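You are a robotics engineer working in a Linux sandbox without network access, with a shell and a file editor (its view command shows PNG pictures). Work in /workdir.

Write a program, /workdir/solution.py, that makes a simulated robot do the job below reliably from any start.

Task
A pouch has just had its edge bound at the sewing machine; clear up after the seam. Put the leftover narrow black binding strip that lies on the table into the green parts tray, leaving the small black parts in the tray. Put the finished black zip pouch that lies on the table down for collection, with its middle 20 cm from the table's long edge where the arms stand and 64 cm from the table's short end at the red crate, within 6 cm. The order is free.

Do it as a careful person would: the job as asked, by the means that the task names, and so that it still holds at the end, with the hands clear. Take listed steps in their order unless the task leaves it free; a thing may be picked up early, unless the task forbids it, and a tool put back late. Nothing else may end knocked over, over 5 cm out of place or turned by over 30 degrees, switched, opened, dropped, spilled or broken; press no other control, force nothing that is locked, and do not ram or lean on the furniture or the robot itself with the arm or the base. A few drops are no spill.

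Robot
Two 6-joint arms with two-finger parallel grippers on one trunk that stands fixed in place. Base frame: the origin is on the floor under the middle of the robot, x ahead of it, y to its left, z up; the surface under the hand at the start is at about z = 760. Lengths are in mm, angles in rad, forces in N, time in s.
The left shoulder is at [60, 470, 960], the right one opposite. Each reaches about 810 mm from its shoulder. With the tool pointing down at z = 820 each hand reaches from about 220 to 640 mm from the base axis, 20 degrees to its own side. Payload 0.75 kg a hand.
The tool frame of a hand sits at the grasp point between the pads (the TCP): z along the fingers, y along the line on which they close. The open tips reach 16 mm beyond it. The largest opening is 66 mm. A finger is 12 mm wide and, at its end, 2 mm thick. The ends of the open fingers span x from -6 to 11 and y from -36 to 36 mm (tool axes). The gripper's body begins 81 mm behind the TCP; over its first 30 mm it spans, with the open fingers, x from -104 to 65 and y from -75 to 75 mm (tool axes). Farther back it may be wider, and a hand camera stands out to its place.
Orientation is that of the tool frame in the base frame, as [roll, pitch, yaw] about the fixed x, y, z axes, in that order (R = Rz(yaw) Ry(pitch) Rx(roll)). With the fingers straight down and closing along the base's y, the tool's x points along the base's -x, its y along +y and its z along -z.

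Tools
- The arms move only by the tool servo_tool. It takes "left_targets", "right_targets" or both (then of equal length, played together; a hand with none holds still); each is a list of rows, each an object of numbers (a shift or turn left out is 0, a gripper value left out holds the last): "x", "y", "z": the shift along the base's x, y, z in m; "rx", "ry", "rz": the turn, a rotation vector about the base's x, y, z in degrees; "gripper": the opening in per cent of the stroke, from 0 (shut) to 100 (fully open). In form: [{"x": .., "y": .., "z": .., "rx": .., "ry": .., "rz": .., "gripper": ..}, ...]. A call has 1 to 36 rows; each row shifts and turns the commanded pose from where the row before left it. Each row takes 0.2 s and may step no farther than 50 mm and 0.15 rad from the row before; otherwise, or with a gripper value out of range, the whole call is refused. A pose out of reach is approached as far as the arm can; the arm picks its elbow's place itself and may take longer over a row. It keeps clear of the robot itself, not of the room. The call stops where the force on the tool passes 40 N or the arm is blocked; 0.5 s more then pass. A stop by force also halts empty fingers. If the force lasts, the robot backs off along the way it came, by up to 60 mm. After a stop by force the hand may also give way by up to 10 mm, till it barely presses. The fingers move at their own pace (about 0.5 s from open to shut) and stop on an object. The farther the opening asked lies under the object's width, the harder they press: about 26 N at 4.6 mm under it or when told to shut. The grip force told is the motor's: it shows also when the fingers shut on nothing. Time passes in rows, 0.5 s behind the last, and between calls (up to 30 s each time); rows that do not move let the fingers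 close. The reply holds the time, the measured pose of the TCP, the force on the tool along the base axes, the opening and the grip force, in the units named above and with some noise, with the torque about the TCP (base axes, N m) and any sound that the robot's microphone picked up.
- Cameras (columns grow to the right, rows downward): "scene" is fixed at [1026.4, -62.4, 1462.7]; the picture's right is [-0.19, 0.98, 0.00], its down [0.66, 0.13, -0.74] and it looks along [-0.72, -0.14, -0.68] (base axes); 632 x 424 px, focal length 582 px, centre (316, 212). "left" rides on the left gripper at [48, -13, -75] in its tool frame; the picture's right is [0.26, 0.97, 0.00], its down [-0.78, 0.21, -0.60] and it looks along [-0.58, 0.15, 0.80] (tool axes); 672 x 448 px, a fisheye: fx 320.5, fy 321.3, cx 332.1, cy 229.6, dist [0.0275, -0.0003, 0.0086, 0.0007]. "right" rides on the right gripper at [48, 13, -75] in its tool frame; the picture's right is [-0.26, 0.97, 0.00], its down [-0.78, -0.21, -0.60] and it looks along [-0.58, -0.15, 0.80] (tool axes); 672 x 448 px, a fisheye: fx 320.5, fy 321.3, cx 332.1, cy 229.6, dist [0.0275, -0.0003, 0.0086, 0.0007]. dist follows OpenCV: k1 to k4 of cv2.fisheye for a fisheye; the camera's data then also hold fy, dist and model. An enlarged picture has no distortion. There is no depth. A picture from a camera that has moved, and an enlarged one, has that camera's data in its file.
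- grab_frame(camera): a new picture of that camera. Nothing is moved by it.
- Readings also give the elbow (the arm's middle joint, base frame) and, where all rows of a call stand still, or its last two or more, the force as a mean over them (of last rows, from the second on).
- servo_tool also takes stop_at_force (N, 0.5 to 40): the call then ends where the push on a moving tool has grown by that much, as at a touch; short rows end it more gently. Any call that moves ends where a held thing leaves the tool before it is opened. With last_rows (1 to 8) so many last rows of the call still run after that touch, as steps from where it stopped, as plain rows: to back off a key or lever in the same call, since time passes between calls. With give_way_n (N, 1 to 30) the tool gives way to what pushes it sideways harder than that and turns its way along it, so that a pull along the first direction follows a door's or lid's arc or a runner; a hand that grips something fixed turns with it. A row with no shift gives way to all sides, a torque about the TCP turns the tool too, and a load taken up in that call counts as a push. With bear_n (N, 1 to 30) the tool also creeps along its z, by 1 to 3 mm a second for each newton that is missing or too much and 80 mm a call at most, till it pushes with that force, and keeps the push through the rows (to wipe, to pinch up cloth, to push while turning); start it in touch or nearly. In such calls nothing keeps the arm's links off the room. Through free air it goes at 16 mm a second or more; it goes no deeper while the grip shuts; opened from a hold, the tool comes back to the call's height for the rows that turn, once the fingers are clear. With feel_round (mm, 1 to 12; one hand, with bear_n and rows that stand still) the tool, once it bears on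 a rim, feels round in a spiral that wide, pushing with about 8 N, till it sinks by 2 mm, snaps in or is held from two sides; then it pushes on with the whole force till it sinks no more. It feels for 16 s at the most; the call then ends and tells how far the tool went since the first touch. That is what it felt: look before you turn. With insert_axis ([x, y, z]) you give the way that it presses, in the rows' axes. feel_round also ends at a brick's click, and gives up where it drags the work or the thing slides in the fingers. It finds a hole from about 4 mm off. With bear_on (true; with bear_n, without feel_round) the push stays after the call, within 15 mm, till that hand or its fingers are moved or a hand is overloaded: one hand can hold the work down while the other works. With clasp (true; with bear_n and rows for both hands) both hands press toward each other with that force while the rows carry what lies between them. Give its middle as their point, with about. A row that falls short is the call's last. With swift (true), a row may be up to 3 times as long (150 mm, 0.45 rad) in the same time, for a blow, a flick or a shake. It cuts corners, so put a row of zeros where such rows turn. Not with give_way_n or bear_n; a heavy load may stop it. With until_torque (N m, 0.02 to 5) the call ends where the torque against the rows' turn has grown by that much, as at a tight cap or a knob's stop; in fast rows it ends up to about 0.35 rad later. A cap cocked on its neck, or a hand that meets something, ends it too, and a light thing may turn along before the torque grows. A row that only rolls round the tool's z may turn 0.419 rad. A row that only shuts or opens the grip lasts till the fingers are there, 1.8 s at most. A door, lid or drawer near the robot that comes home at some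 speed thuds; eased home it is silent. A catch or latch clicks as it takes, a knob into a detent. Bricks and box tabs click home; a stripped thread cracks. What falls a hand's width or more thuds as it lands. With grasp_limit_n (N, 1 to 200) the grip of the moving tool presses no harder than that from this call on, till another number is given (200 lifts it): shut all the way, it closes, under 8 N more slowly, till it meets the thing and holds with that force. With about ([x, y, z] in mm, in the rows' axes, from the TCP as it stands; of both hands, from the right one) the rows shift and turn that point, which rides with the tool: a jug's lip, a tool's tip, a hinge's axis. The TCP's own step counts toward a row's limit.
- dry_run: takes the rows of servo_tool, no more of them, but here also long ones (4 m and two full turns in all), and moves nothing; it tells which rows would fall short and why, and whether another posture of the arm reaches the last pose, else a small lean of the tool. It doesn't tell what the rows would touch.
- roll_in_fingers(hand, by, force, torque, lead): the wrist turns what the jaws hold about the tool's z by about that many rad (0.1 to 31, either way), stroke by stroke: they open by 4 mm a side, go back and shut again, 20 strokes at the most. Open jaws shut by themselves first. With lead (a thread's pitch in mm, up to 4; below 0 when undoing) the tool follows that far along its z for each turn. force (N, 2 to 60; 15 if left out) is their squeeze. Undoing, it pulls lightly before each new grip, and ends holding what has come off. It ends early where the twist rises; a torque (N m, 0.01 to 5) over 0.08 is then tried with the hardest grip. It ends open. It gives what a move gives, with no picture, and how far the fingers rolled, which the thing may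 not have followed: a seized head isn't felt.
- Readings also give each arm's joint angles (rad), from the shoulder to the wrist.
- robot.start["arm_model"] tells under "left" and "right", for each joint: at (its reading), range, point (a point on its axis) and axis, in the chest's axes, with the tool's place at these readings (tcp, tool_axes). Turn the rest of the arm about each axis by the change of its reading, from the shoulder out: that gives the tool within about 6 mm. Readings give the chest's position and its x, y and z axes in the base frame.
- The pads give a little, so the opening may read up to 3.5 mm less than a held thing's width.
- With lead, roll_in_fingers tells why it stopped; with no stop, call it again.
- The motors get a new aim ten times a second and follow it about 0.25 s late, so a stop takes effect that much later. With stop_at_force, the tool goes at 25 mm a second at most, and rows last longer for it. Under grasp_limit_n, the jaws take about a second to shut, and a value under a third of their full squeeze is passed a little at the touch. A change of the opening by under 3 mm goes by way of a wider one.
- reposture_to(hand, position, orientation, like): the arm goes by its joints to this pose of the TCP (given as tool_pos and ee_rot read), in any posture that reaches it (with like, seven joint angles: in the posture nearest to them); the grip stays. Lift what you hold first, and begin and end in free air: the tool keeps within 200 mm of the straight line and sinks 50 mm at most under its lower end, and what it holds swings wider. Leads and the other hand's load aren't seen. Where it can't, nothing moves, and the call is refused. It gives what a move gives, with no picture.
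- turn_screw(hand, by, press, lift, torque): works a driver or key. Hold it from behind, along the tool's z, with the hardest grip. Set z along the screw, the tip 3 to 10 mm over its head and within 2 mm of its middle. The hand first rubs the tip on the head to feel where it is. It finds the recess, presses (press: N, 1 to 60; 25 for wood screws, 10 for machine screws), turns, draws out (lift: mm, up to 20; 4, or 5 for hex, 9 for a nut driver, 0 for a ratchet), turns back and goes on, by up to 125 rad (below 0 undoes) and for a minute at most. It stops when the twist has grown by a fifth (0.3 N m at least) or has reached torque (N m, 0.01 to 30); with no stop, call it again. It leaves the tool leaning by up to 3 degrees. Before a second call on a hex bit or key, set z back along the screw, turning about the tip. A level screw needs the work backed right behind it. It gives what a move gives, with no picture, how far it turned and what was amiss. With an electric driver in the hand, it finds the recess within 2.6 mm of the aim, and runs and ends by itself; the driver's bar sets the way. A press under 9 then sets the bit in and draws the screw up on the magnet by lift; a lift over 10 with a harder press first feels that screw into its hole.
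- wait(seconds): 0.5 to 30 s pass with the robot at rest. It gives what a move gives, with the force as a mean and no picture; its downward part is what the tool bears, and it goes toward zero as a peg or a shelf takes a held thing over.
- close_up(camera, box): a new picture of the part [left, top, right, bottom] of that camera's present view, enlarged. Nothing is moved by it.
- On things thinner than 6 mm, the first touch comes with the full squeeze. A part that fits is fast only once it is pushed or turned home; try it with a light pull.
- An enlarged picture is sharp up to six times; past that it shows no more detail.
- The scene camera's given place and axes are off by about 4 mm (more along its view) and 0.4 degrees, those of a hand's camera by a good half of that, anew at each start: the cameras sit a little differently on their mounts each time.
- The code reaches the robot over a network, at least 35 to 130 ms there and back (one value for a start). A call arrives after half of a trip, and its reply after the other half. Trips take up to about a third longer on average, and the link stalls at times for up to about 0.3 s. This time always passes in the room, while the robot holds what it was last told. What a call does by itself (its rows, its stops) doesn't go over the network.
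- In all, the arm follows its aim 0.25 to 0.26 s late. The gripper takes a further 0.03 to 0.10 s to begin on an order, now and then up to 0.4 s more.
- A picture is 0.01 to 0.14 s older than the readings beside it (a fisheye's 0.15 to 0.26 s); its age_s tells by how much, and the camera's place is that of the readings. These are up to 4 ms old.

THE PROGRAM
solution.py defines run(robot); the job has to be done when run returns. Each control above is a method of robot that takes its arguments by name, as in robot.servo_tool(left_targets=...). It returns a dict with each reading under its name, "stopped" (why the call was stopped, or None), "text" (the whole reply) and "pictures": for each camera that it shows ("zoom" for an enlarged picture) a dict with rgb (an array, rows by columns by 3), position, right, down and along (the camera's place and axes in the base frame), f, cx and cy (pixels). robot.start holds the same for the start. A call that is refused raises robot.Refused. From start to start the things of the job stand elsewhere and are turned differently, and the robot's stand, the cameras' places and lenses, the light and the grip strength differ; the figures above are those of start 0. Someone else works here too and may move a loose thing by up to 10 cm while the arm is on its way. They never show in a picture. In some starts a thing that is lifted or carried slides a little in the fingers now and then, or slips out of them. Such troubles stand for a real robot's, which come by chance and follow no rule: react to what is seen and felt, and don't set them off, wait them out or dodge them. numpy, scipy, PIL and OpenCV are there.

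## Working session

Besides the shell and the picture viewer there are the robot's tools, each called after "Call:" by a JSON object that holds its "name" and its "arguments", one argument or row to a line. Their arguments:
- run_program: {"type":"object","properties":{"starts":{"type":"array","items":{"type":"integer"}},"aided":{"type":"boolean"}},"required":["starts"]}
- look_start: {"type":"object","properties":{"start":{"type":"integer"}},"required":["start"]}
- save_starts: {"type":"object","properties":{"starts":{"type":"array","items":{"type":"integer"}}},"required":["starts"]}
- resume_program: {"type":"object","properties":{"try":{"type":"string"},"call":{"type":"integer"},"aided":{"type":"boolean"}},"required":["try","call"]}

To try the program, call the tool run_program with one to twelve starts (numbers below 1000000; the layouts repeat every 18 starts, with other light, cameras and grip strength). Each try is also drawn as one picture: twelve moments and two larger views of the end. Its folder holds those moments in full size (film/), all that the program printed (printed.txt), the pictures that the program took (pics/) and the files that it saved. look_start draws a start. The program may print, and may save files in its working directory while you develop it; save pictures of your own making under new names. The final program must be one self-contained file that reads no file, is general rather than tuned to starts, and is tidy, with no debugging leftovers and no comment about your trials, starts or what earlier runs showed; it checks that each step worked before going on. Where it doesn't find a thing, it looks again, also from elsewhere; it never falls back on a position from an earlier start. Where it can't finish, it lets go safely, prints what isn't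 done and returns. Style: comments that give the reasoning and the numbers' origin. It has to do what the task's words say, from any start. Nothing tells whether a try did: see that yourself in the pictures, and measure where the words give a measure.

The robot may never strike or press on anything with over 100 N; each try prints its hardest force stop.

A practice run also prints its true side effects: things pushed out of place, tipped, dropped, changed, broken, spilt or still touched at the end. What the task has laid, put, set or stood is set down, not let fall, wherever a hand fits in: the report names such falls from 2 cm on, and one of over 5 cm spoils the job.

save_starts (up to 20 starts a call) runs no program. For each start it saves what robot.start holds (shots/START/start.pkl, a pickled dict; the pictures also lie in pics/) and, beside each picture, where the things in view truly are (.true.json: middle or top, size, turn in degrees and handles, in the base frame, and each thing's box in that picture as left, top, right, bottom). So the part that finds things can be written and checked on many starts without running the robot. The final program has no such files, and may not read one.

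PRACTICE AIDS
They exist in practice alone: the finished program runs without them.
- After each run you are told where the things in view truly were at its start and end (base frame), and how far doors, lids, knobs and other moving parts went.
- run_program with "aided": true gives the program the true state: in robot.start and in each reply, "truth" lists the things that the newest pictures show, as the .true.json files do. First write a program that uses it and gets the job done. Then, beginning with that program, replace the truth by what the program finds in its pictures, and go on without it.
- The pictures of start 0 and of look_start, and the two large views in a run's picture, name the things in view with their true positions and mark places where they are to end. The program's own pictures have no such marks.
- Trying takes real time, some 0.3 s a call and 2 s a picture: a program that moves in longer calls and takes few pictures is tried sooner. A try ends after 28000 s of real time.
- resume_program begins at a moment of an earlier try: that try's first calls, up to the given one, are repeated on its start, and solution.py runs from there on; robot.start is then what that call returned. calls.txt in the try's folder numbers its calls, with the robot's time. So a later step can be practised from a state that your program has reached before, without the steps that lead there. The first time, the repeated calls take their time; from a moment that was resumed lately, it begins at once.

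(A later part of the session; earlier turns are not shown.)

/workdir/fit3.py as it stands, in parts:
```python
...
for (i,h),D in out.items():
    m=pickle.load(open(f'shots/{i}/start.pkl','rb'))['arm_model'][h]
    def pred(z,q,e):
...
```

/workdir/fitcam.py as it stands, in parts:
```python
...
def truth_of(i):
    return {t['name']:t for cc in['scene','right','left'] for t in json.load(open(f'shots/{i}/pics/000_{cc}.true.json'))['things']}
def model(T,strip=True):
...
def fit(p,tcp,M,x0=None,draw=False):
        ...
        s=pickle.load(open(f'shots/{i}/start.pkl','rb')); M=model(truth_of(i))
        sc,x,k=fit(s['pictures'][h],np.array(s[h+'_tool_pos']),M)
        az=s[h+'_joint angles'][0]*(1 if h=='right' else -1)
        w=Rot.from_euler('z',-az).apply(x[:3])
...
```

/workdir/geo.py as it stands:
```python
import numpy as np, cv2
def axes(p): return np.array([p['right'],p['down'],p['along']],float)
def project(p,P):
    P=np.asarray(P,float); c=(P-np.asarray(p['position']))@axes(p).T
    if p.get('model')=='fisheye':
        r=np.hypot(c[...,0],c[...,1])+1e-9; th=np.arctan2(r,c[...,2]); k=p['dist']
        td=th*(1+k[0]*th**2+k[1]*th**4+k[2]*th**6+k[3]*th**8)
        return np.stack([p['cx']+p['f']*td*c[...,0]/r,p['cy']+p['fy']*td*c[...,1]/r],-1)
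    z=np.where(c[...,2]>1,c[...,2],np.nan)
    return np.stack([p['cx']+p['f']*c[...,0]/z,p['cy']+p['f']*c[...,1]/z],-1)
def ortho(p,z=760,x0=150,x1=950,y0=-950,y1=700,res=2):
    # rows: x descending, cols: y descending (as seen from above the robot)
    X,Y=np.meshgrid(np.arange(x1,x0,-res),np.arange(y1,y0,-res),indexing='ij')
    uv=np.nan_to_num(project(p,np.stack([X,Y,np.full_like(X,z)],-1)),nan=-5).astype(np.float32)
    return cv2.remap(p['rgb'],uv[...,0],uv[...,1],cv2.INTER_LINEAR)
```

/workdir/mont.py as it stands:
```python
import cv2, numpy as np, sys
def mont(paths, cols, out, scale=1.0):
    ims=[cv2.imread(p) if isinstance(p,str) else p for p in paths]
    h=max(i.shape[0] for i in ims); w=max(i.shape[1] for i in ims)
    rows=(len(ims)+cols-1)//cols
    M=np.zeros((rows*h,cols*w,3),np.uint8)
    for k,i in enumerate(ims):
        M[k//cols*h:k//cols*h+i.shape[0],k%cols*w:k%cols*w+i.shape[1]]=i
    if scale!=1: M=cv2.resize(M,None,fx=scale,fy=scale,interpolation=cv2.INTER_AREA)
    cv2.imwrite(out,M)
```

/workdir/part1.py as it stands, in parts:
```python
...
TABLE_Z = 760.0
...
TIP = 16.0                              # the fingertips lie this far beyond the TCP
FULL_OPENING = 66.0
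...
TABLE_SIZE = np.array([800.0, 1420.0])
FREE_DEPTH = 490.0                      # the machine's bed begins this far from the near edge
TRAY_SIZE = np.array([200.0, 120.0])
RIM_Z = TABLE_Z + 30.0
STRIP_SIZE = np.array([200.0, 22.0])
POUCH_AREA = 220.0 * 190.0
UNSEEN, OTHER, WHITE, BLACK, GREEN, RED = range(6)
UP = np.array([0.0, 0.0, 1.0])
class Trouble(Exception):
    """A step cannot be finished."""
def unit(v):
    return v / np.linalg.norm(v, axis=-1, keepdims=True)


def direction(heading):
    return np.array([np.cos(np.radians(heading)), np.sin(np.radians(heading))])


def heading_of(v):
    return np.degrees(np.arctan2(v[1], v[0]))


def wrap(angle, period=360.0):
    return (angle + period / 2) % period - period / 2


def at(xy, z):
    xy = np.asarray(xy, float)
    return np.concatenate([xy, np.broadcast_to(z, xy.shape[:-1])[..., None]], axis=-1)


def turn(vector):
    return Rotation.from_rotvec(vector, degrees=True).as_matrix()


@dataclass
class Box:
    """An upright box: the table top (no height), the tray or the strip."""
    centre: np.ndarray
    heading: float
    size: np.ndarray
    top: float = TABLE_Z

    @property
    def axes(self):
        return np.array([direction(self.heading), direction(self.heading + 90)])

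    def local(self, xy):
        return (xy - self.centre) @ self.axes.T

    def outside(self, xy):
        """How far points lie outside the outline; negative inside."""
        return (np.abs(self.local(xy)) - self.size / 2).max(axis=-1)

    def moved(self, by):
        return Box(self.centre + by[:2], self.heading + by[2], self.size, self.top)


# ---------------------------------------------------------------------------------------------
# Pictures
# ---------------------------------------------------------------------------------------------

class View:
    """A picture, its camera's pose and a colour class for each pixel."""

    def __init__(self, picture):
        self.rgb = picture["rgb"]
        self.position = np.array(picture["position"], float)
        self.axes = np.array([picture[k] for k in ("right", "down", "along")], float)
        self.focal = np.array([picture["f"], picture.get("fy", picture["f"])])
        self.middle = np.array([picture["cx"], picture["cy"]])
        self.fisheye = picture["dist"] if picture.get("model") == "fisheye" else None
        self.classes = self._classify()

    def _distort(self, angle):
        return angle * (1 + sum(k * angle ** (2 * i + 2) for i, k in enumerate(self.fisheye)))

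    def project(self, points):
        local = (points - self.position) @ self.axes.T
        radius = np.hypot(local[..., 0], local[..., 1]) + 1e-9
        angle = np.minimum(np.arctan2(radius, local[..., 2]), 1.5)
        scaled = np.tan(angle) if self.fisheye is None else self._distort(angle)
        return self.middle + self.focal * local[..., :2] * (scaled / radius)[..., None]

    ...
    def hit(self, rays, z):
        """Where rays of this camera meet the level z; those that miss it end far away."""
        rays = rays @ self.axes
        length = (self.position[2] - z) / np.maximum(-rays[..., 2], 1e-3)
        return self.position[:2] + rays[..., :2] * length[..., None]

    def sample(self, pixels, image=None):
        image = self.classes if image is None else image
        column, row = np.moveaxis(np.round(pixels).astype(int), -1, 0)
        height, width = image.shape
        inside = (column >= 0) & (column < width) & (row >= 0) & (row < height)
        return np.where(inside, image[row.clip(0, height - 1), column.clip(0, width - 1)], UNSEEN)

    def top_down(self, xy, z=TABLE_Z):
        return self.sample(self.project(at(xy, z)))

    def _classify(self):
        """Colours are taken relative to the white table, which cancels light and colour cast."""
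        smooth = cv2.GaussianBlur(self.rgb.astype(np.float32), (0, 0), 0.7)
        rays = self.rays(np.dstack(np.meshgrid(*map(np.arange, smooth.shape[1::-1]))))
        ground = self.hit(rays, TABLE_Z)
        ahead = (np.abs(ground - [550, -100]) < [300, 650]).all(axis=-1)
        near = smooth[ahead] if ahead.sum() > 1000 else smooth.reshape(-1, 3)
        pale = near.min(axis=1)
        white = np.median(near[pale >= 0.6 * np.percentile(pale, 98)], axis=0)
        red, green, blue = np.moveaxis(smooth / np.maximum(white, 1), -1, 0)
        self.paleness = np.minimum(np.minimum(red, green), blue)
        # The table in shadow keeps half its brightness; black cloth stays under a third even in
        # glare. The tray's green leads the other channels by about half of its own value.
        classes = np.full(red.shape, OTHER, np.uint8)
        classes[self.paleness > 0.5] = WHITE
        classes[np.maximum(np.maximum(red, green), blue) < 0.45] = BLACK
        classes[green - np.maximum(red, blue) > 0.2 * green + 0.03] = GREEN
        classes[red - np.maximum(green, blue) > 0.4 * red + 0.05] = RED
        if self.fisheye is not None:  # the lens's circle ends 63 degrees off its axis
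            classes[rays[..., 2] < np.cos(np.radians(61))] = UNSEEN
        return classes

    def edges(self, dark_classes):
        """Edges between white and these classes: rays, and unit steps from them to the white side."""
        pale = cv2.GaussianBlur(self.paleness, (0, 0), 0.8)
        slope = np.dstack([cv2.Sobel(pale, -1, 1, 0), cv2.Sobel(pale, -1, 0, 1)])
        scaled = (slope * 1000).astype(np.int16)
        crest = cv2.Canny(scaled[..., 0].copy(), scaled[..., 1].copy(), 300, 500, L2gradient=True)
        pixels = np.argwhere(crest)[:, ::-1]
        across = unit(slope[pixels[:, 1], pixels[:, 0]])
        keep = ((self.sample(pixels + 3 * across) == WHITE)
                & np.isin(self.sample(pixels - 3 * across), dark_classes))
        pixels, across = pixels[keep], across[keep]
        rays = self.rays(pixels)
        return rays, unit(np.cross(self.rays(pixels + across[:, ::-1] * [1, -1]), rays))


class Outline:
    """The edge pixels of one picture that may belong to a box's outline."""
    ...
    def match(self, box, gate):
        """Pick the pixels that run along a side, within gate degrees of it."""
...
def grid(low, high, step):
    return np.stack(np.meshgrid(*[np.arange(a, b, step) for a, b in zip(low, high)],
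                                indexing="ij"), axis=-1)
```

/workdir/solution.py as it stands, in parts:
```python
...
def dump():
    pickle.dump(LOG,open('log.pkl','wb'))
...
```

View /workdir/v/a.png

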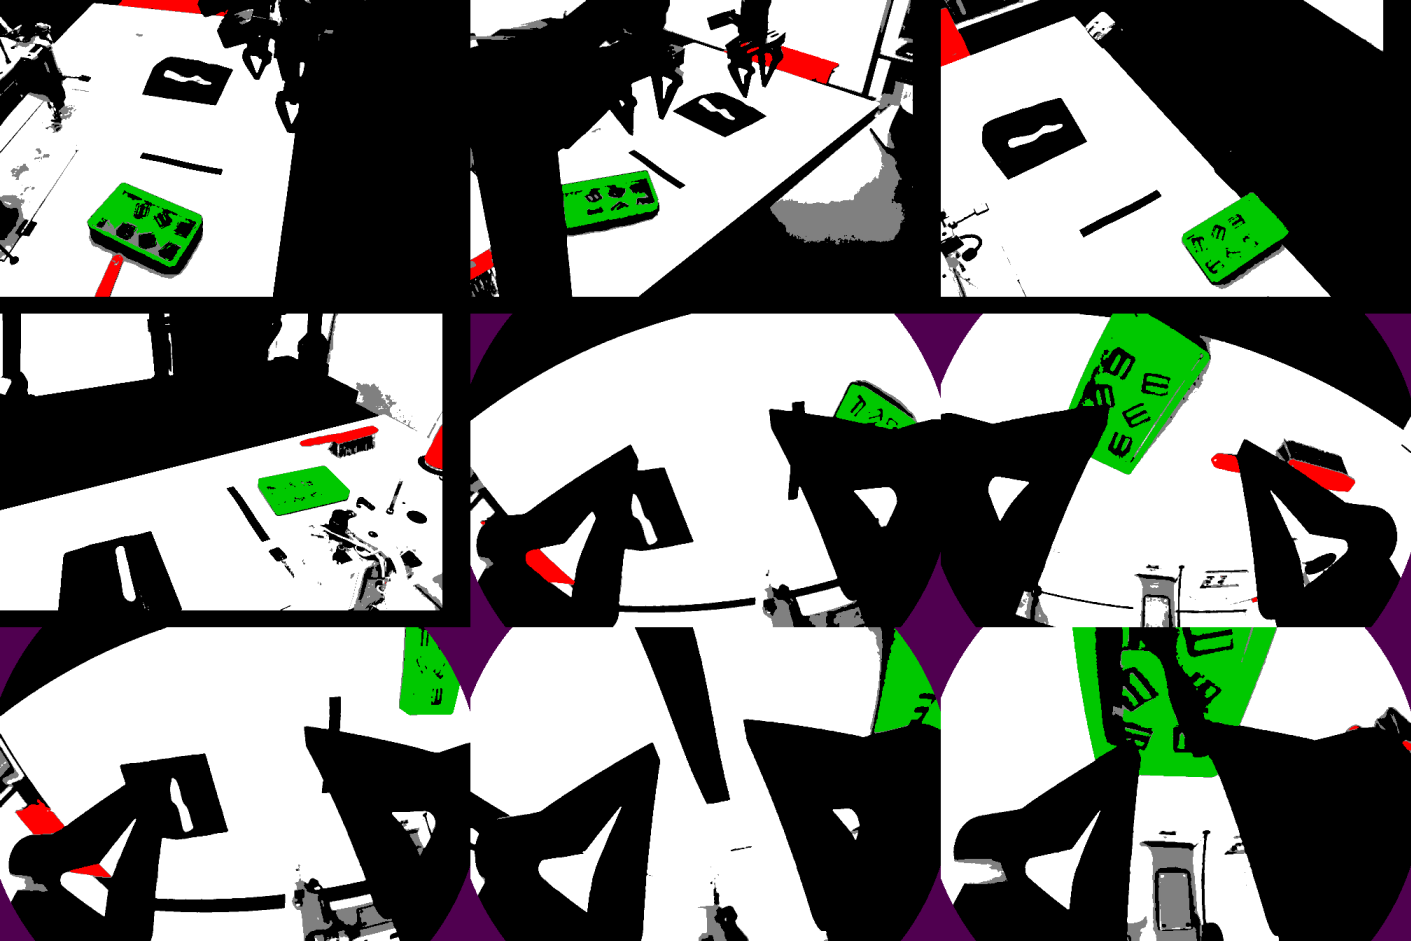

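```bash
cd /workdir; python3 - <<'E'
import pickle,cv2,numpy as np
from mont import mont
ims=[]
L=pickle.load(open('runs/004_start0/log.pkl','rb'))
up=[r for t,r in L if t=='p_up' and 'right' in r['pictures']][0]['pictures']['right']['rgb']
S=lambda i,c:pickle.load(open(f'shots/{i}/start.pkl','rb'))['pictures'][c]['rgb']
for rgb,(x,y) in[(S(2,'scene'),(110,240)),(S(6,'scene'),(100,220)),(S(3,'left'),(200,60)),(up,(170,0))]:
    s=cv2.GaussianBlur(rgb.astype(np.float32),(0,0),.7); p=s.min(2); w=np.median(s[p>.6*np.percentile(p,98)],axis=0); n=s/w
    g=(n[...,1]-np.maximum(n[...,0],n[...,2]))/(n[...,1]+.05)
    c=lambda a:cv2.resize(a[y:y+160,x:x+210],None,fx=2,fy=2,interpolation=cv2.INTER_NEAREST)
    ims+=[c((255*(n.clip(0,1))**.6).astype(np.uint8)[...,::-1]),c(cv2.applyColorMap(((g.clip(-.1,.5)+.1)/.6*255).astype(np.uint8),cv2.COLORMAP_JET))]
mont(ims,4,'v/a.png',.9)
E
```

```text
(no output)
```

View /workdir/v/a.png

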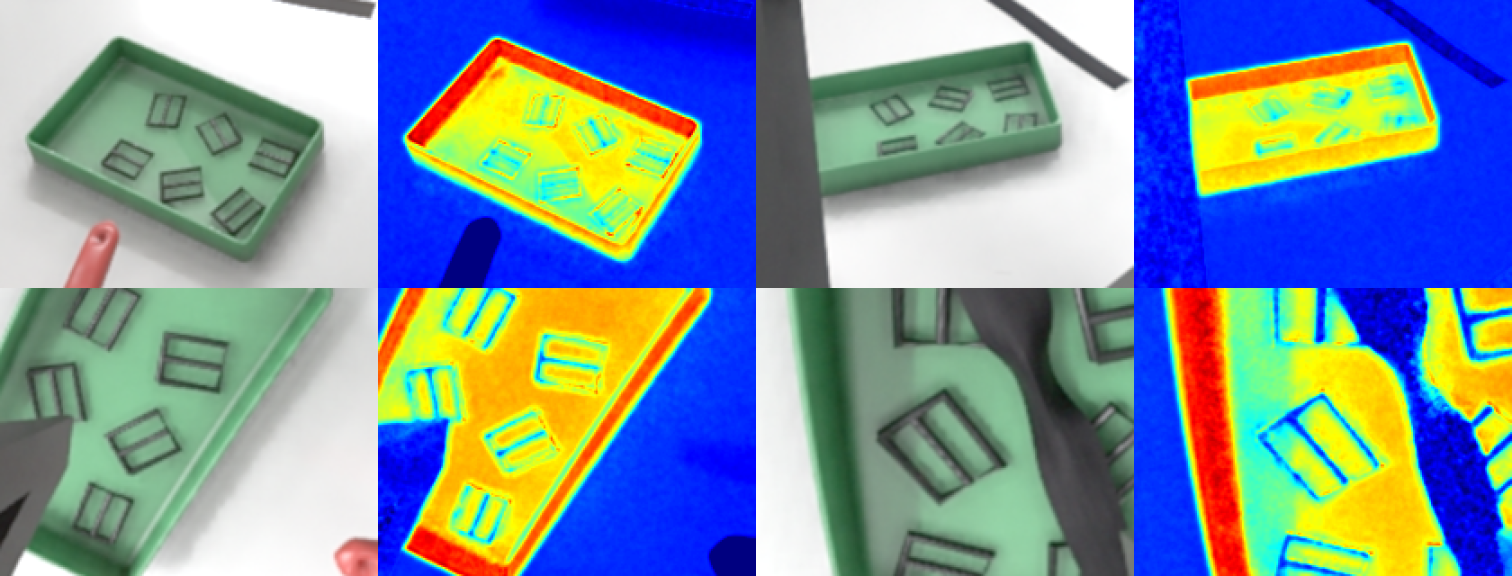

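```bash
cd /workdir; python3 - <<'E'
s=open('part1.py').read()
s=s.replace('''        # The table in shadow keeps half its brightness; black cloth stays under a third even in
        # glare. The tray's green leads the other channels by about half of its own value.
''','''        # The table in shadow keeps over a third of its brightness, black cloth stays under that.
        # On the tray, green leads the other channels by 15 to 50 %, in shadow as in glare.
''')
s=s.replace("blue) < 0.45] = BLACK","blue) < 0.36] = BLACK")
s=s.replace("> 0.2 * green + 0.03] = GREEN","> 0.12 * green + 0.012] = GREEN")
s=s.replace("300, 500, L2","200, 350, L2")
s=s.replace("keep = ((self.sample(pixels + 3 * across) == WHITE)\n","keep = (np.isin(self.sample(pixels + 3 * across), [WHITE, OTHER])\n")
s=s.replace('''    def __init__(self, picture):
        self.rgb = picture["rgb"]
        self.position = np.array(picture["position"], float)
        self.axes = np.array([picture[k] for k in ("right", "down", "along")], float)
''','''    def __init__(self, picture):
        self.rgb = picture["rgb"]
        self.position = np.array(picture["position"], float)
        self.axes = np.array([picture[k] for k in ("right", "down", "along")], float)
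        self.told = self.position, self.axes
        self.pivot, self.error_effect = self.position, np.eye(6)
''')
s=s.replace('''    def _distort(self''','''    def correct(self, error):
        """Put the camera where it is if its mount, or the arm that carries it, has this error."""
        effect = self.error_effect @ error
        rotation = turn(effect[:3])
        self.position = self.pivot + rotation @ (self.told[0] - self.pivot) + effect[3:]
        self.axes = self.told[1] @ rotation.T

    def _distort(self''')
open('part1.py','w').write(s)
E
cat > part2.py <<'E'


def guess_table(views):
    """A first table outline: the strongest long edge on the robot's side, and the outermost end."""
    points, normals = [], []
    for view in views:
        rays, to_white = view.edges([BLACK, RED])
        ground = view.hit(rays, TABLE_Z)
        level = np.cross(np.cross(UP, to_white @ view.axes), UP)[:, :2]
        near = (np.abs(ground - [400, -300]) < [300, 800]).all(axis=1)
        points.append(ground[near])
        normals.append(unit(level[near]))
    points, normals = np.concatenate(points), np.concatenate(normals)

    def lines(heading, across):
        """Offsets, 20 mm apart, and how much edge of that heading lies on each."""
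        keep = normals @ direction(heading + across) > np.cos(np.radians(8))
        cells = np.unique(np.round(np.column_stack([
            points[keep] @ direction(heading + across),
            points[keep] @ direction(heading + across + 90)]) / 20), axis=0)
        offsets, counts = np.unique(cells[:, 0], return_counts=True)
        return 20 * offsets, 20 * counts

    length, heading, edge = max(((n, h, o) for h in range(-20, 21) for o, n in zip(*lines(h, 0))),
                                default=(0, 0, 0))
    ends = [o for o, n in zip(*lines(heading, 90)) if n >= 100]
    if length < 300 or not ends:
        return None
    corner = edge * direction(heading) + min(ends) * direction(heading + 90)
    return Box(corner, heading, TABLE_SIZE).moved(
        np.append(TABLE_SIZE / 2 @ Box(corner, heading, TABLE_SIZE).axes, 0))


def guess_tray(views):
    """The place where the tray's rectangle covers the most green and the least bare table."""
    step = 4.0
    xy = grid([100, -800], [900, 700], step)
    seen = [view.top_down(xy, (TABLE_Z + RIM_Z) / 2) for view in views]
    evidence = np.sum([(c == GREEN) * 1.0 - (c == WHITE) for c in seen], axis=0).astype(np.float32)
    offsets = grid([-120, -120], [121, 121], step)
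    best, tray = 0.2 * TRAY_SIZE.prod() / step ** 2, None
    for heading in range(0, 180, 4):
        shape = Box(np.zeros(2), heading, TRAY_SIZE).outside(offsets) < 0
        score = cv2.filter2D(evidence, -1, shape.astype(np.float32), borderType=cv2.BORDER_CONSTANT)
        if score.max() > best:
            best = score.max()
            tray = Box(xy.reshape(-1, 2)[score.argmax()], heading, TRAY_SIZE, RIM_Z)
    return tray


def fit_outlines(boxes, outlines, spreads, gates):
    """Adjust boxes, and the errors of cameras, till the outlines in the pictures fit.

    outlines: (index of the box, Outline, name of the camera). spreads: for each camera to be
    calibrated, the usual size of its error terms. Returns the boxes and the errors.
    """
    scale = np.concatenate([np.tile([60.0, 60.0, 20.0], len(boxes)), *spreads.values()])
    cuts = np.cumsum([3] * len(boxes) + [len(s) for s in spreads.values()])[:-1]

    def apply(x):
        parts = np.split(x * scale, cuts)
        errors = dict(zip(spreads, parts[len(boxes):]))
        for _, outline, camera in outlines:
            if camera in errors:
                outline.view.correct(errors[camera])
        return [box.moved(by) for box, by in zip(boxes, parts)], errors

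    def residuals(x, gate):
        moved, _ = apply(x)
        misfit = np.concatenate([outline.misfit(moved[k]) for k, outline, _ in outlines])
        # Cauchy's loss ignores stray edges; the divisor allows for the play in the joints, which
        # shifts all the pixels of one picture alike.
        robust = np.sign(misfit) * gate / 4 * np.sqrt(np.log1p((4 * misfit / gate) ** 2))
        return np.concatenate([robust / max(0.5, gate / 3), x])

    x = np.zeros(len(scale))
    for gate in gates:
        moved, _ = apply(x)
        for k, outline, _ in outlines:
            outline.match(moved[k], gate)
        x = least_squares(residuals, x, args=(gate,), max_nfev=15).x
    return apply(x)


def find_tray(views):
    """The tray, if enough of a long and of a short side show to fix its place."""
    tray = guess_tray(views)
    if tray is None:
        return None
    outlines = [(0, Outline(view, white_inside=False), None) for view in views]
    (tray,), _ = fit_outlines([tray], outlines, {}, gates=(4, 2, 1))
    support = sum(outline.support() for _, outline, _ in outlines)
    return tray if min(support[0] + support[2], support[1] + support[3]) >= 4 else None


# ---------------------------------------------------------------------------------------------
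# Arms
# ---------------------------------------------------------------------------------------------

# Usual errors: an arm's six joint readings (degrees) and its tool's place (mm), as fitted to
# pictures of known edges; the scene camera's turn and place, from the robot's description.
ARM_SPREAD = np.array([1.0, 0.8, 0.9, 2.8, 1.6, 2.6, 4.0, 4.0, 4.0])
SCENE_SPREAD = np.array([0.3, 0.3, 0.3, 4.0, 4.0, 4.0])


def attitude(heading, lean=0.0, side_lean=0.0):
    """Tool axes: fingers down, closing across the heading, tips leaning along it and to its left."""
    return (Rotation.from_euler("ZXY", [heading, side_lean, -lean], degrees=True).as_matrix()
            @ np.diag([-1.0, 1.0, -1.0]))


class Arm:
    """One arm, moved by the true place of its fingertips."""

    def __init__(self, robot, side, readings):
        self.robot, self.side, self.readings = robot, side, readings
        self.model = robot.start["arm_model"][side]
        self.chest = np.array(robot.start["chest position"])
        self.shoulder = self.chest + self.model["point"][1]
        self.error = np.zeros(len(ARM_SPREAD))
        self.fingers = None  # where the open fingers cover the hand camera's picture

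    def read(self, name):
        return np.array(self.readings[f"{self.side}_{name}"])

    def error_effect(self):
        """The matrix from the error terms to the tool's turn and shift in the present posture."""
        tcp, rotation, shift, columns = self.read("tool_pos"), np.eye(3), self.chest, []
        for now, then, point, axis in zip(self.read("joint angles"), self.model["at"],
                                          np.array(self.model["point"]), self.model["axis"]):
            if not np.any(axis):
                continue
            lever = tcp - (rotation @ point + shift)
            columns.append(np.append(rotation @ axis, np.radians(np.cross(rotation @ axis, lever))))
            step = turn(np.degrees(now - then) * np.array(axis))
            rotation, shift = rotation @ step, shift + rotation @ (point - step @ point)
        tool = Rotation.from_euler("xyz", self.read("ee_rot")).as_matrix()
        return np.hstack([np.transpose(columns), np.vstack([np.zeros((3, 3)), tool])])

    def pose(self):
        """The fingertips' true place and the tool's true axes."""
        effect = self.error_effect() @ self.error
        axes = turn(effect[:3]) @ Rotation.from_euler("xyz", self.read("ee_rot")).as_matrix()
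        return self.read("tool_pos") + effect[3:] + TIP * axes[:, 2], axes

    def view(self, picture):
        view = View(picture)
        view.pivot, view.error_effect = self.read("tool_pos"), self.error_effect()
        view.correct(self.error)
        if self.fingers is not None and self.read("opening") > FULL_OPENING - 3:
            view.classes[self.fingers] = UNSEEN
        return view

    def learn_fingers(self, views):
        """The fingers are what stays dark in all pictures, from the fingertips' row on."""
        tips, axes = self.pose()
        ends = tips + np.outer([-1, 1], axes[:, 1]) * FULL_OPENING / 2 + 12 * axes[:, 0]
        dark = np.all([np.isin(view.classes, [BLACK, OTHER, UNSEEN]) for view in views], axis=0)
        dark[:int(views[-1].project(ends)[:, 1].min())] = False
        self.fingers = ndimage.binary_dilation(ndimage.binary_opening(dark, iterations=1),
                                               iterations=5)
        for view in views:
            view.classes[self.fingers] = UNSEEN
E
cat > t_cal.py <<'E'
import pickle,sys,time
exec(open('part1.py').read()+open('part2.py').read())
from fitcam import truth_of
from mont import mont
PAL=np.array([[80,0,80],[128,128,128],[255,255,255],[0,0,0],[0,200,0],[0,0,255]],np.uint8)
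class R: pass
ims=[]
for i in (5,10,11,7):
    L=pickle.load(open(f'runs/005_start{i}/log.pkl','rb')); T=truth_of(i); rb=R(); rb.start=L[0][1]
    rd={}; arms={h:Arm(rb,h,rd) for h in('right','left')}; P={'right':[],'left':[]}
    for tag,r in L:
        rd.update(r)
        if tag in('pic','start'):
            for h in P:
                if h in r['pictures']: P[h].append((dict(rd),r['pictures'][h]))
    t0=time.time(); V={}
    for h,ks in(('right',[0,2,8]),('left',[0,6,1])):
        V[h]=[]
        for k in ks: rd.update(P[h][k][0]); V[h].append(arms[h].view(P[h][k][1]))
        arms[h].learn_fingers(V[h])
    V['scene']=[View(rb.start['pictures']['scene'])]
    allv=[v for h in V for v in V[h]]
    table=guess_table(allv); tray=guess_tray(allv)
    O=[(0,Outline(v,True),h) for h in V for v in V[h]]+[(1,Outline(v,False),h) for h in V for v in V[h]]
    (tb,tr),err=fit_outlines([table,tray],O,{'scene':SCENE_SPREAD,'right':ARM_SPREAD,'left':ARM_SPREAD},(8,5,3,1.5,1))
    top=T['table back strip']['top']
    print(i,round(time.time()-t0,1),'guess',table.centre,table.heading,'fit',tb.centre.round(1),round(tb.heading,1),'true',top[0]+268,top[1],'tray',tr.centre.round(1),round(tr.heading,1),T['green parts tray']['centre'],T['green parts tray']['yaw'])
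    for h in err: print('  ',h,err[h].round(1))
    print('  ',[''.join(f'{x} ' for x in o.support()) for _,o,_ in O], np.concatenate([o.misfit([tb,tr][k]) for k,o,_ in O]).std().round(2))
    D=pickle.load(open('fit2.pkl','rb'))
    for h,ks in(('right',[4,6,9]),('left',[4,5])):
        for k in ks:
            rd.update(P[h][k][0]); print('     ',h,k,(arms[h].error_effect()@err[h]-D[(i,h)][k][3]).round(1))
    if i==5: mont([PAL[v.classes] for v in allv[:6]],3,'v/a.png',.6)
E
python3 t_cal.py
```

```text
5 12.0 guess [822.25390406  91.6434245 ] 14.0 fit [781.7   2.2] 6.9 true 700.0 -130.0 tray [484.  24.] 168.0 [475.0, 11.0, 775.0] -16.0
   scene [-0.1 -0.1  0.1 -0.3 -0.4 -0.4]
   right [-0.1  0.3  0.4  2.9  0.6  0.8 -0.1  0.4  0.5]
   left [-0.4 -1.5 -0.9  6.2 -0.4 -1.7 -1.5  1.4 -3.1]
   ['36 0 8 0 ', '0 0 0 0 ', '0 4 1 0 ', '44 0 13 0 ', '1 0 0 11 ', '8 18 23 0 ', '0 39 5 0 ', '0 0 0 0 ', '0 0 0 0 ', '0 0 0 0 ', '0 0 0 0 ', '0 0 0 0 ', '0 0 0 0 ', '0 0 0 0 '] 0.72
      right 4 [ -1.2   1.   -1.7  -7.6   3.9 -12.6]
      right 6 [ -0.6   0.8  -2.5  -9.4   2.9 -12.8]
      right 9 [-0.2  1.6 -1.2 -6.5  4.8 -6.3]
      left 4 [ -3.8   2.    1.9  -9.6 -10.5  15.9]
      left 5 [-3.7  1.7  1.1 -9.  -9.8 19.5]
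10 9.4 guess [ 745.45114095 -338.82531851] 4.0 fit [ 702.6 -352.7] 1.2 true 650.0 -130.0 tray [546.6  36.5] 74.1 [432.0, 68.0, 775.0] -106.0
   scene [ 0.1  0.2 -0.1 -2.4  0.8  0.5]
   right [ 0.9  0.   0.2 -3.1  0.9 -2.1 -0.   1.4 -0.5]
   left [-0.6  0.9  0.6  4.8 -0.9 -3.7 -4.5 -7.8  0.2]
   ['50 0 0 12 ', '0 0 0 23 ', '0 1 0 0 ', '31 0 13 0 ', '0 0 0 23 ', '0 1 25 0 ', '0 1 0 0 ', '0 0 0 0 ', '0 0 0 0 ', '0 27 0 0 ', '0 25 0 0 ', '0 32 0 0 ', '0 0 0 0 ', '0 31 0 0 '] 0.32
      right 4 [-0.9  1.6 -0.1 -5.  -7.9  0.3]
      right 6 [ -1.1   1.3  -1.8  -6.  -10.2  -0.8]
      right 9 [ 0.6  2.  -0.1 -2.7 -4.6  3.1]
      left 4 [ -1.4   2.3  -2.5  -8.4 -17.9 -18.6]
      left 5 [ -2.5   1.8  -1.8  -6.2 -17.8 -17.6]Traceback (most recent call last):
  File "/workdir/t_cal.py", line 25, in <module>
    (tb,tr),err=fit_outlines([table,tray],O,{'scene':SCENE_SPREAD,'right':ARM_SPREAD,'left':ARM_SPREAD},(8,5,3,1.5,1))
                ~~~~~~~~~~~~^^^^^^^^^^^^^^^^^^^^^^^^^^^^^^^^^^^^^^^^^^^^^^^^^^^^^^^^^^^^^^^^^^^^^^^^^^^^^^^^^^^^^^^^^^
  File "<string>", line 306, in fit_outlines
  File "<string>", line 294, in apply
AttributeError: 'NoneType' object has no attribute 'moved'
```

View /workdir/v/a.png

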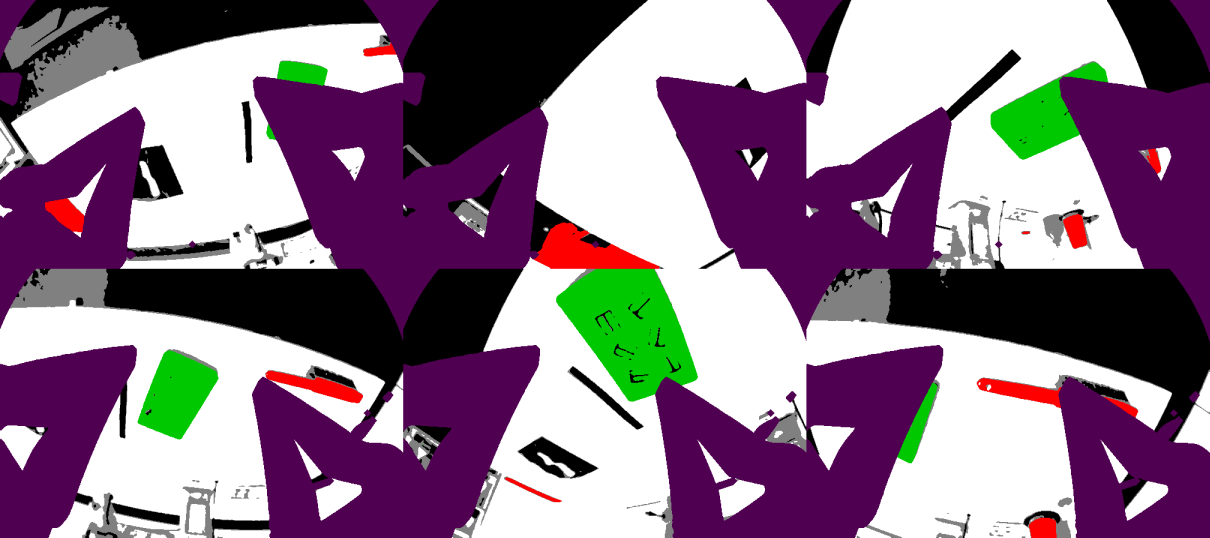

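```bash
cd /workdir; sed -i 's/unit(np.cross(self.rays(pixels + across\[:, ::-1\] \* \[1, -1\]), rays))/unit(np.cross(rays, self.rays(pixels + across[:, ::-1] * [1, -1])))/' part1.py; python3 t_cal.py
```

```text
5 7.0 guess [ 700. -350.] 0.0 fit [ 698.3 -125.4] 0.2 true 700.0 -130.0 tray [474.4  11.4] 164.3 [475.0, 11.0, 775.0] -16.0
   scene [ 0.  -0.3  0.1  2.4 -2.1 -2. ]
   right [-1.6 -0.8  0.8  3.1 -0.4 -1.9 -1.4  4.4 -1.6]
   left [-0.6 -0.8  0.6  3.  -1.1 -3.8 -2.1  2.5  3.2]
   ['49 0 130 33 ', '16 0 72 64 ', '9 5 38 0 ', '46 18 178 0 ', '5 0 38 29 ', '11 22 120 0 ', '9 33 130 0 ', '12 8 2 5 ', '0 0 0 0 ', '4 47 21 25 ', '18 25 15 32 ', '12 57 12 41 ', '1 0 6 24 ', '8 18 9 19 '] 0.19
      right 4 [-0.2 -0.1 -0.5  3.4  0.2 -1.7]
      right 6 [-0.3 -0.2 -1.3  1.7 -1.6 -0.1]
      right 9 [ 0.3 -0.1 -0.  -2.1 -0.1  1.6]
      left 4 [-0.1 -0.  -0.4  2.4 -0.7 -1.6]
      left 5 [-0.2  0.  -0.5  2.   0.2 -0.9]
10 9.0 guess [ 640. -310.] 0.0 fit [ 651.3 -131.7] -0.0 true 650.0 -130.0 tray [434.8  67.3] 73.7 [432.0, 68.0, 775.0] -106.0
   scene [0.2 0.  0.2 1.7 1.6 2.6]
   right [ 1.2  0.  -0.1 -3.8 -0.5 -1.5 -2.4  0.2  2.1]
   left [-1.4 -0.  -0.7  2.   1.9 -2.7 -3.9  3.1 -0.1]
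   ['51 0 58 42 ', '13 0 87 71 ', '21 3 35 0 ', '38 30 129 0 ', '20 0 50 23 ', '7 28 120 0 ', '0 0 176 38 ', '14 6 18 0 ', '0 0 0 0 ', '13 0 12 28 ', '21 2 7 31 ', '25 41 28 38 ', '21 13 1 13 ', '18 32 15 31 '] 0.14
      right 4 [-0.   0.1 -0.   1.7 -3.9  0.4]
      right 6 [ 0.1  0.1 -1.1  0.  -4.5  0.9]
      right 9 [ 0.3  0.3 -0.2  6.  -4.8  2.2]
      left 4 [-0.2 -0.   0.2  4.7  5.5  1. ]
      left 5 [-0.6 -0.1  0.   4.3  6.3 -1.9]
11 5.8 guess [ 643.21848212 -178.80152196] 1.0 fit [650.8 -23.1] 0.8 true 650.0 -30.0 tray [429.5 120. ] 176.3 [429.0, 117.0, 775.0] -4.0
   scene [ 0.2  0.   0.5 -0.2 -2.4  0.1]
   right [ 1.6 -0.  -0.9 -3.6 -1.4 -3.8  3.6  1.5 -2.8]
   left [-0.6  0.3 -0.3 -0.1  1.5 -3.8 -3.1  5.  -3.8]
   ['45 0 63 46 ', '13 0 65 83 ', '20 5 33 0 ', '42 31 87 0 ', '9 0 36 26 ', '9 28 129 0 ', '0 0 153 40 ', '8 22 0 22 ', '0 0 0 0 ', '4 46 21 21 ', '15 13 15 27 ', '35 57 14 55 ', '13 0 17 29 ', '20 33 29 7 '] 0.1
      right 4 [ 0.1 -0.1  0.2  4.5 -0.2  0.4]
      right 6 [ 0.1 -0.3 -0.6  3.3  0.8  1.2]
      right 9 [ 0.7 -0.   0.6  5.8 -1.4  1.2]
      left 4 [-0.5 -0.1 -0.3 -1.   5.6  0. ]
      left 5 [-0.8  0.2  0.4  1.6  6.1 -1.1]
7 6.3 guess [ 680. -110.] 0.0 fit [692. -84.] -0.6 true 700.0 -80.0 tray [496.4  78.6] 51.8 [502.0, 83.0, 775.0] -128.0
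   scene [-0.5  0.1 -0.2 -1.6 -2.  -1.2]
   right [ 0.1 -0.3  0.5 -1.9  2.  -1.7 -2.2  0.6 -0.5]
   left [-0.4 -0.6  0.5  3.7 -1.   2.3 -1.1  2.3 -0.1]
   ['52 0 69 40 ', '8 0 81 73 ', '12 3 38 0 ', '44 18 136 0 ', '24 0 41 29 ', '15 11 158 0 ', '2 10 142 0 ', '0 0 22 0 ', '0 0 0 0 ', '16 9 12 27 ', '20 0 6 30 ', '27 3 23 36 ', '18 0 0 18 ', '9 15 7 15 '] 0.14
      right 4 [ 0.   0.  -0.8 -6.9 -3.3 -1.7]
      right 6 [ 0.2 -0.  -1.5 -7.7 -4.5 -1.6]
      right 9 [ 0.1  0.2 -0.8 -6.4 -3.5 -0.4]
      left 4 [ 0.   0.1 -0.6 -3.7 -4.  -0.9]
      left 5 [-0.1  0.2 -0.7 -2.9 -4.4 -1. ]
```

```bash
cd /workdir; python3 - <<'E'
s=open('part2.py').read()
s=s.replace('"""A first table outline: the strongest long edge on the robot\'s side, and the outermost end."""','"""A first table outline, from the longest edges that face the robot and its right."""')
s=s.replace("near = (np.abs(ground - [400, -300]) < [300, 800]).all(axis=1)","near = (np.abs(ground - [550, -300]) < [450, 800]).all(axis=1)")
a=s.index("    def lines(heading, across):"); b=s.index("def guess_tray")
s=s[:a]+'''    def longest(normal):
        """The length and the offset of the longest line whose white side lies in that direction."""
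        keep = normals @ direction(normal) > np.cos(np.radians(8))
        cell = 20.0
        cells = np.unique(np.round(points[keep] @ Box(0, normal, 0).axes.T / cell), axis=0)
        offsets, counts = np.unique(cells[:, 0], return_counts=True)
        return max(zip(counts * cell, offsets * cell), default=(0, 0))

    heading = max(range(-20, 21), key=lambda h: longest(h)[0] + longest(h + 90)[0])
    (edge_length, edge), (end_length, end) = longest(heading), longest(heading + 90)
    if min(edge_length, end_length) < 200:
        return None
    return Box(([edge, end] + TABLE_SIZE / 2) @ Box(0, heading, 0).axes, heading, TABLE_SIZE)


'''+s[b:]
a=s.index("# ----",s.index("def find_tray"))
s=s[:a]+'''@dataclass
class Patch:
    """A black patch on the table."""
    points: np.ndarray
    area: float
    width: float   # of the largest circle in it
    whole: bool    # bare table shows nearly all round it


def black_patches(views, table, tray):
    """What is black on the table. Bare table in any view wins, which removes the black arms."""
    step = 2.0
    xy = grid(table.centre - TABLE_SIZE / 2 - 100, table.centre + TABLE_SIZE / 2 + 100, step)
    seen = np.array([view.top_down(xy) for view in views])
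    bare = np.isin(seen, [WHITE, OTHER]).any(axis=0)
    depth = table.local(xy)[..., 0] + TABLE_SIZE[0] / 2
    black = ((seen == BLACK).any(axis=0) & ~bare & (table.outside(xy) < -8) & (depth < FREE_DEPTH)
             & (tray.outside(xy) > 2))
    # Opening drops hairlines; filling takes in the pouch's pale label.
    labels, _ = ndimage.label(ndimage.binary_fill_holes(ndimage.binary_opening(black)))
    patches = []
    for k in np.flatnonzero(np.bincount(labels.ravel())[1:] * step ** 2 > 800) + 1:
        mask = (labels == k).astype(np.uint8)
        ring = cv2.dilate(mask, np.ones((5, 5))) > cv2.dilate(mask, np.ones((3, 3)))
        width = 2 * step * cv2.distanceTransform(mask, cv2.DIST_L2, 5).max()
        patches.append(Patch(xy[mask > 0], mask.sum() * step ** 2, width, bare[ring].mean() > 0.93))
    return patches


def long_axis(points):
    """The heading along which points spread most, and their ends along it."""
    along = np.linalg.svd(points - points.mean(axis=0), full_matrices=False)[2][0]
    return heading_of(along), np.percentile(points @ along, [0.3, 99.7])


def find_strip(patches):
    """The longest narrow patch, as a box laid along its middle part, and whether all of it shows."""
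    narrow = [p for p in patches if 12 < p.width < 45 and np.ptp(long_axis(p.points)[1]) > 60]
    if not narrow:
        return None, False
    patch = max(narrow, key=lambda p: p.area)
    heading, ends = long_axis(patch.points)
    middle = patch.points[np.abs(patch.points @ direction(heading) - ends.mean()) < 40]
    strip = Box(middle.mean(axis=0), long_axis(middle)[0], np.array([np.ptp(ends), STRIP_SIZE[1]]))
    return strip, patch.whole and patch.area > 0.55 * STRIP_SIZE.prod()


def find_pouch(patches):
    """The hull of the largest broad patch, and whether all of it shows."""
    broad = [p for p in patches if p.width > 45 and p.area > 0.15 * POUCH_AREA]
    if not broad:
        return None, False
    patch = max(broad, key=lambda p: p.area)
    hull = cv2.convexHull(patch.points.astype(np.float32))
    return hull[:, 0], patch.whole and 0.5 < cv2.contourArea(hull) / POUCH_AREA < 1.5


def centroid(polygon):
    moments = cv2.moments(polygon)
    return np.array([moments["m10"], moments["m01"]]) / moments["m00"]


'''+s[a:]
s+='''
    def look(self):
        return self.view(self.robot.grab_frame(camera=self.side)["pictures"][self.side])

    def servo(self, rows, **options):
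        """Play rows; returns why they were stopped, if they were."""
        try:
            reply = self.robot.servo_tool(**{f"{self.side}_targets": rows}, **options)
        except self.robot.Refused as reason:
            raise Trouble(f"a move was refused: {reason}")
        self.readings.update(reply)
        return reply["stopped"]

    def glide(self, shift, rotation=(0, 0, 0), step=30.0, **options):
        """Shift and turn the commanded pose evenly, by step mm or 6 degrees a row at most."""
        count = int(np.ceil(max(np.linalg.norm(shift) / step, np.linalg.norm(rotation) / 6, 1)))
        values = np.append(np.divide(shift, 1000), rotation) / count
        row = dict(zip(("x", "y", "z", "rx", "ry", "rz"), values.tolist()))
        for done in range(0, count, 36):
            stopped = self.servo([row] * min(36, count - done), **options)
            if stopped:
                return stopped
        return None

    def move(self, tips, axes=None, step=30.0, within=10.0):
        """Bring the fingertips there. Friction holds the arm short, so the rest is asked again."""
        axes = self.pose()[1] if axes is None else axes
        for _ in range(5):
            now, now_axes = self.pose()
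            rotation = Rotation.from_matrix(axes @ now_axes.T).as_rotvec(degrees=True)
            if np.linalg.norm(tips - now) < within and np.linalg.norm(rotation) < 0.4 * within + 0.5:
                return
            self.glide(tips - now - TIP * (axes - now_axes)[:, 2], rotation, step)
        if np.linalg.norm(tips - self.pose()[0]) > within + 8:
            raise Trouble(f"the {self.side} hand does not get to {np.round(tips)}")

    def open_to(self, opening):
        self.servo([{"gripper": 100 * opening / FULL_OPENING}, {"x": 0.0}])
'''
open('part2.py','w').write(s)
E
cat > dbg.py <<'E'


import pickle as _pk
_LOG=[]
class _Spy:
    def __init__(s,r): s._r=r; s.start=r.start; s.Refused=r.Refused; _LOG.append(('start',{},r.start))
    def __getattr__(s,n):
        f=getattr(s._r,n)
        def g(**k):
            r=f(**k); _LOG.append((n,k,r)); return r
        return g
_NOTES=[]
def note(*a):
    _NOTES.append(f'[{len(_LOG)-1}] '+' '.join(str(np.round(x,1)) if isinstance(x,(np.ndarray,float)) else str(x) for x in a))
def truth(name):
    for n,k,r in _LOG[::-1]:
        for t in r.get('truth') or []:
            if name in t['name']: return t
_run=run
def run(robot):
    try: _run(_Spy(robot))
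    finally:
        _pk.dump(_LOG,open('log.pkl','wb')); open('notes.txt','w').write('\n'.join(_NOTES)+'\n')
E
cat > exp3.py <<'E'


def survey(robot):
    rd=dict(robot.start); arms={h:Arm(robot,h,rd) for h in('right','left')}
    P=robot.start['pictures']
    sets=[{'scene':View(P['scene']),**{h:arms[h].view(P[h]) for h in arms}}]
    for poses in [{'right':([330,-480,990],attitude(-20,-10)),'left':([380,100,990],attitude(-60,10))},
                  {'left':([280,250,1030],attitude(0,-10)),'right':([330,-200,1030],attitude(30,0))}]:
        for h,(p,R) in poses.items(): arms[h].move(np.array(p,float),R,step=40,within=30)
        sets.append({'scene':View(robot.grab_frame(camera='scene')['pictures']['scene']),**{h:arms[h].look() for h in arms}})
    for h in arms: arms[h].learn_fingers([s[h] for s in sets])
    boxes=[guess_table([v for s in sets for v in s.values()])]; O=[]
    for s in sets:
        O+=[(0,Outline(v,True),h) for h,v in s.items()]
        t=guess_tray(list(s.values()))
        if t: O+=[(len(boxes),Outline(v,False),h) for h,v in s.items()]; boxes.append(t)
    note('guess',boxes[0].centre,boxes[0].heading)
    boxes,err=fit_outlines(boxes,O,{'scene':SCENE_SPREAD,'right':ARM_SPREAD,'left':ARM_SPREAD},(8,5,3,1.5,1))
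    for h in arms: arms[h].error=err[h]
    note('table',boxes[0].centre,boxes[0].heading,'tray',boxes[-1].centre,boxes[-1].heading,err['right'])
    return arms,boxes[0],boxes[-1],list(sets[-1].values())

def run(robot):
    arms,table,tray,views=survey(robot); a=arms['right']
    strip,whole=find_strip(black_patches(views,table,tray)); note('strip',strip.centre,strip.heading,strip.size,whole)
    for n,(lean,mode) in enumerate([(15,'A'),(15,'B'),(0,'B'),(25,'B'),(0,'C'),(15,'C')]):
        hd=wrap(strip.heading,180)
        a.move(at(strip.centre-90*direction(hd),930),attitude(hd),within=20)
        strip,whole=find_strip(black_patches([a.look()],table,tray)); t=truth('binding')
        note('look',strip.centre,strip.heading,strip.size,whole,'true',t['centre'],t['top_z'])
        hd=wrap(strip.heading,180); R=attitude(hd,lean)
        a.move(at(strip.centre,805),R,within=4); a.open_to(36)
        a.move(at(strip.centre,772),R,step=10,within=2.5)
        st=a.glide([0,0,-30],step=5,stop_at_force=6); p0=a.pose()[0]
        if mode=='A': a.servo([{'x':0.}]*2+[{'gripper':0.}]+[{'x':0.}]*2,bear_n=5)
        if mode=='B': a.servo([{'z':-.004},{'z':-.004},{'x':0.},{'gripper':0.},{'x':0.}])
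        if mode=='C': a.servo([{'gripper':0.},{'x':0.}])
        p1=a.pose()[0]; o=a.read('opening')
        a.move(at(strip.centre,850),R,step=15); v=a.look(); t=truth('binding'); c=np.array(t['corners']); p,R2=a.pose()
        e=(c[:,:2]-p[:2])@Box(0,heading_of(-R2[:2,0]),0).axes.T; k=np.argsort(e[:,0]); e=np.c_[e,c[:,2]-p[2]]
        n_,f_=e[k[:2]].mean(0),e[k[2:]].mean(0)
        note('PINCH',lean,mode,'touch',p0-at(strip.centre,760),'slid',p1-p0,'open',o,a.read('opening'),'near',n_,'far',f_,'twist',heading_of(f_-n_))
        to=strip.centre+(np.array([-25,-15]) if n<3 else 0)
        a.move(at(to,850),attitude(0,lean),step=15); a.move(at(to,768),step=10,within=3); a.open_to(36); a.move(at(to,830),step=15,within=20); a.open_to(66)
        strip=Box(to,0,STRIP_SIZE)
E
cat part1.py part2.py exp3.py dbg.py > solution.py
```

```text
(no output)
```

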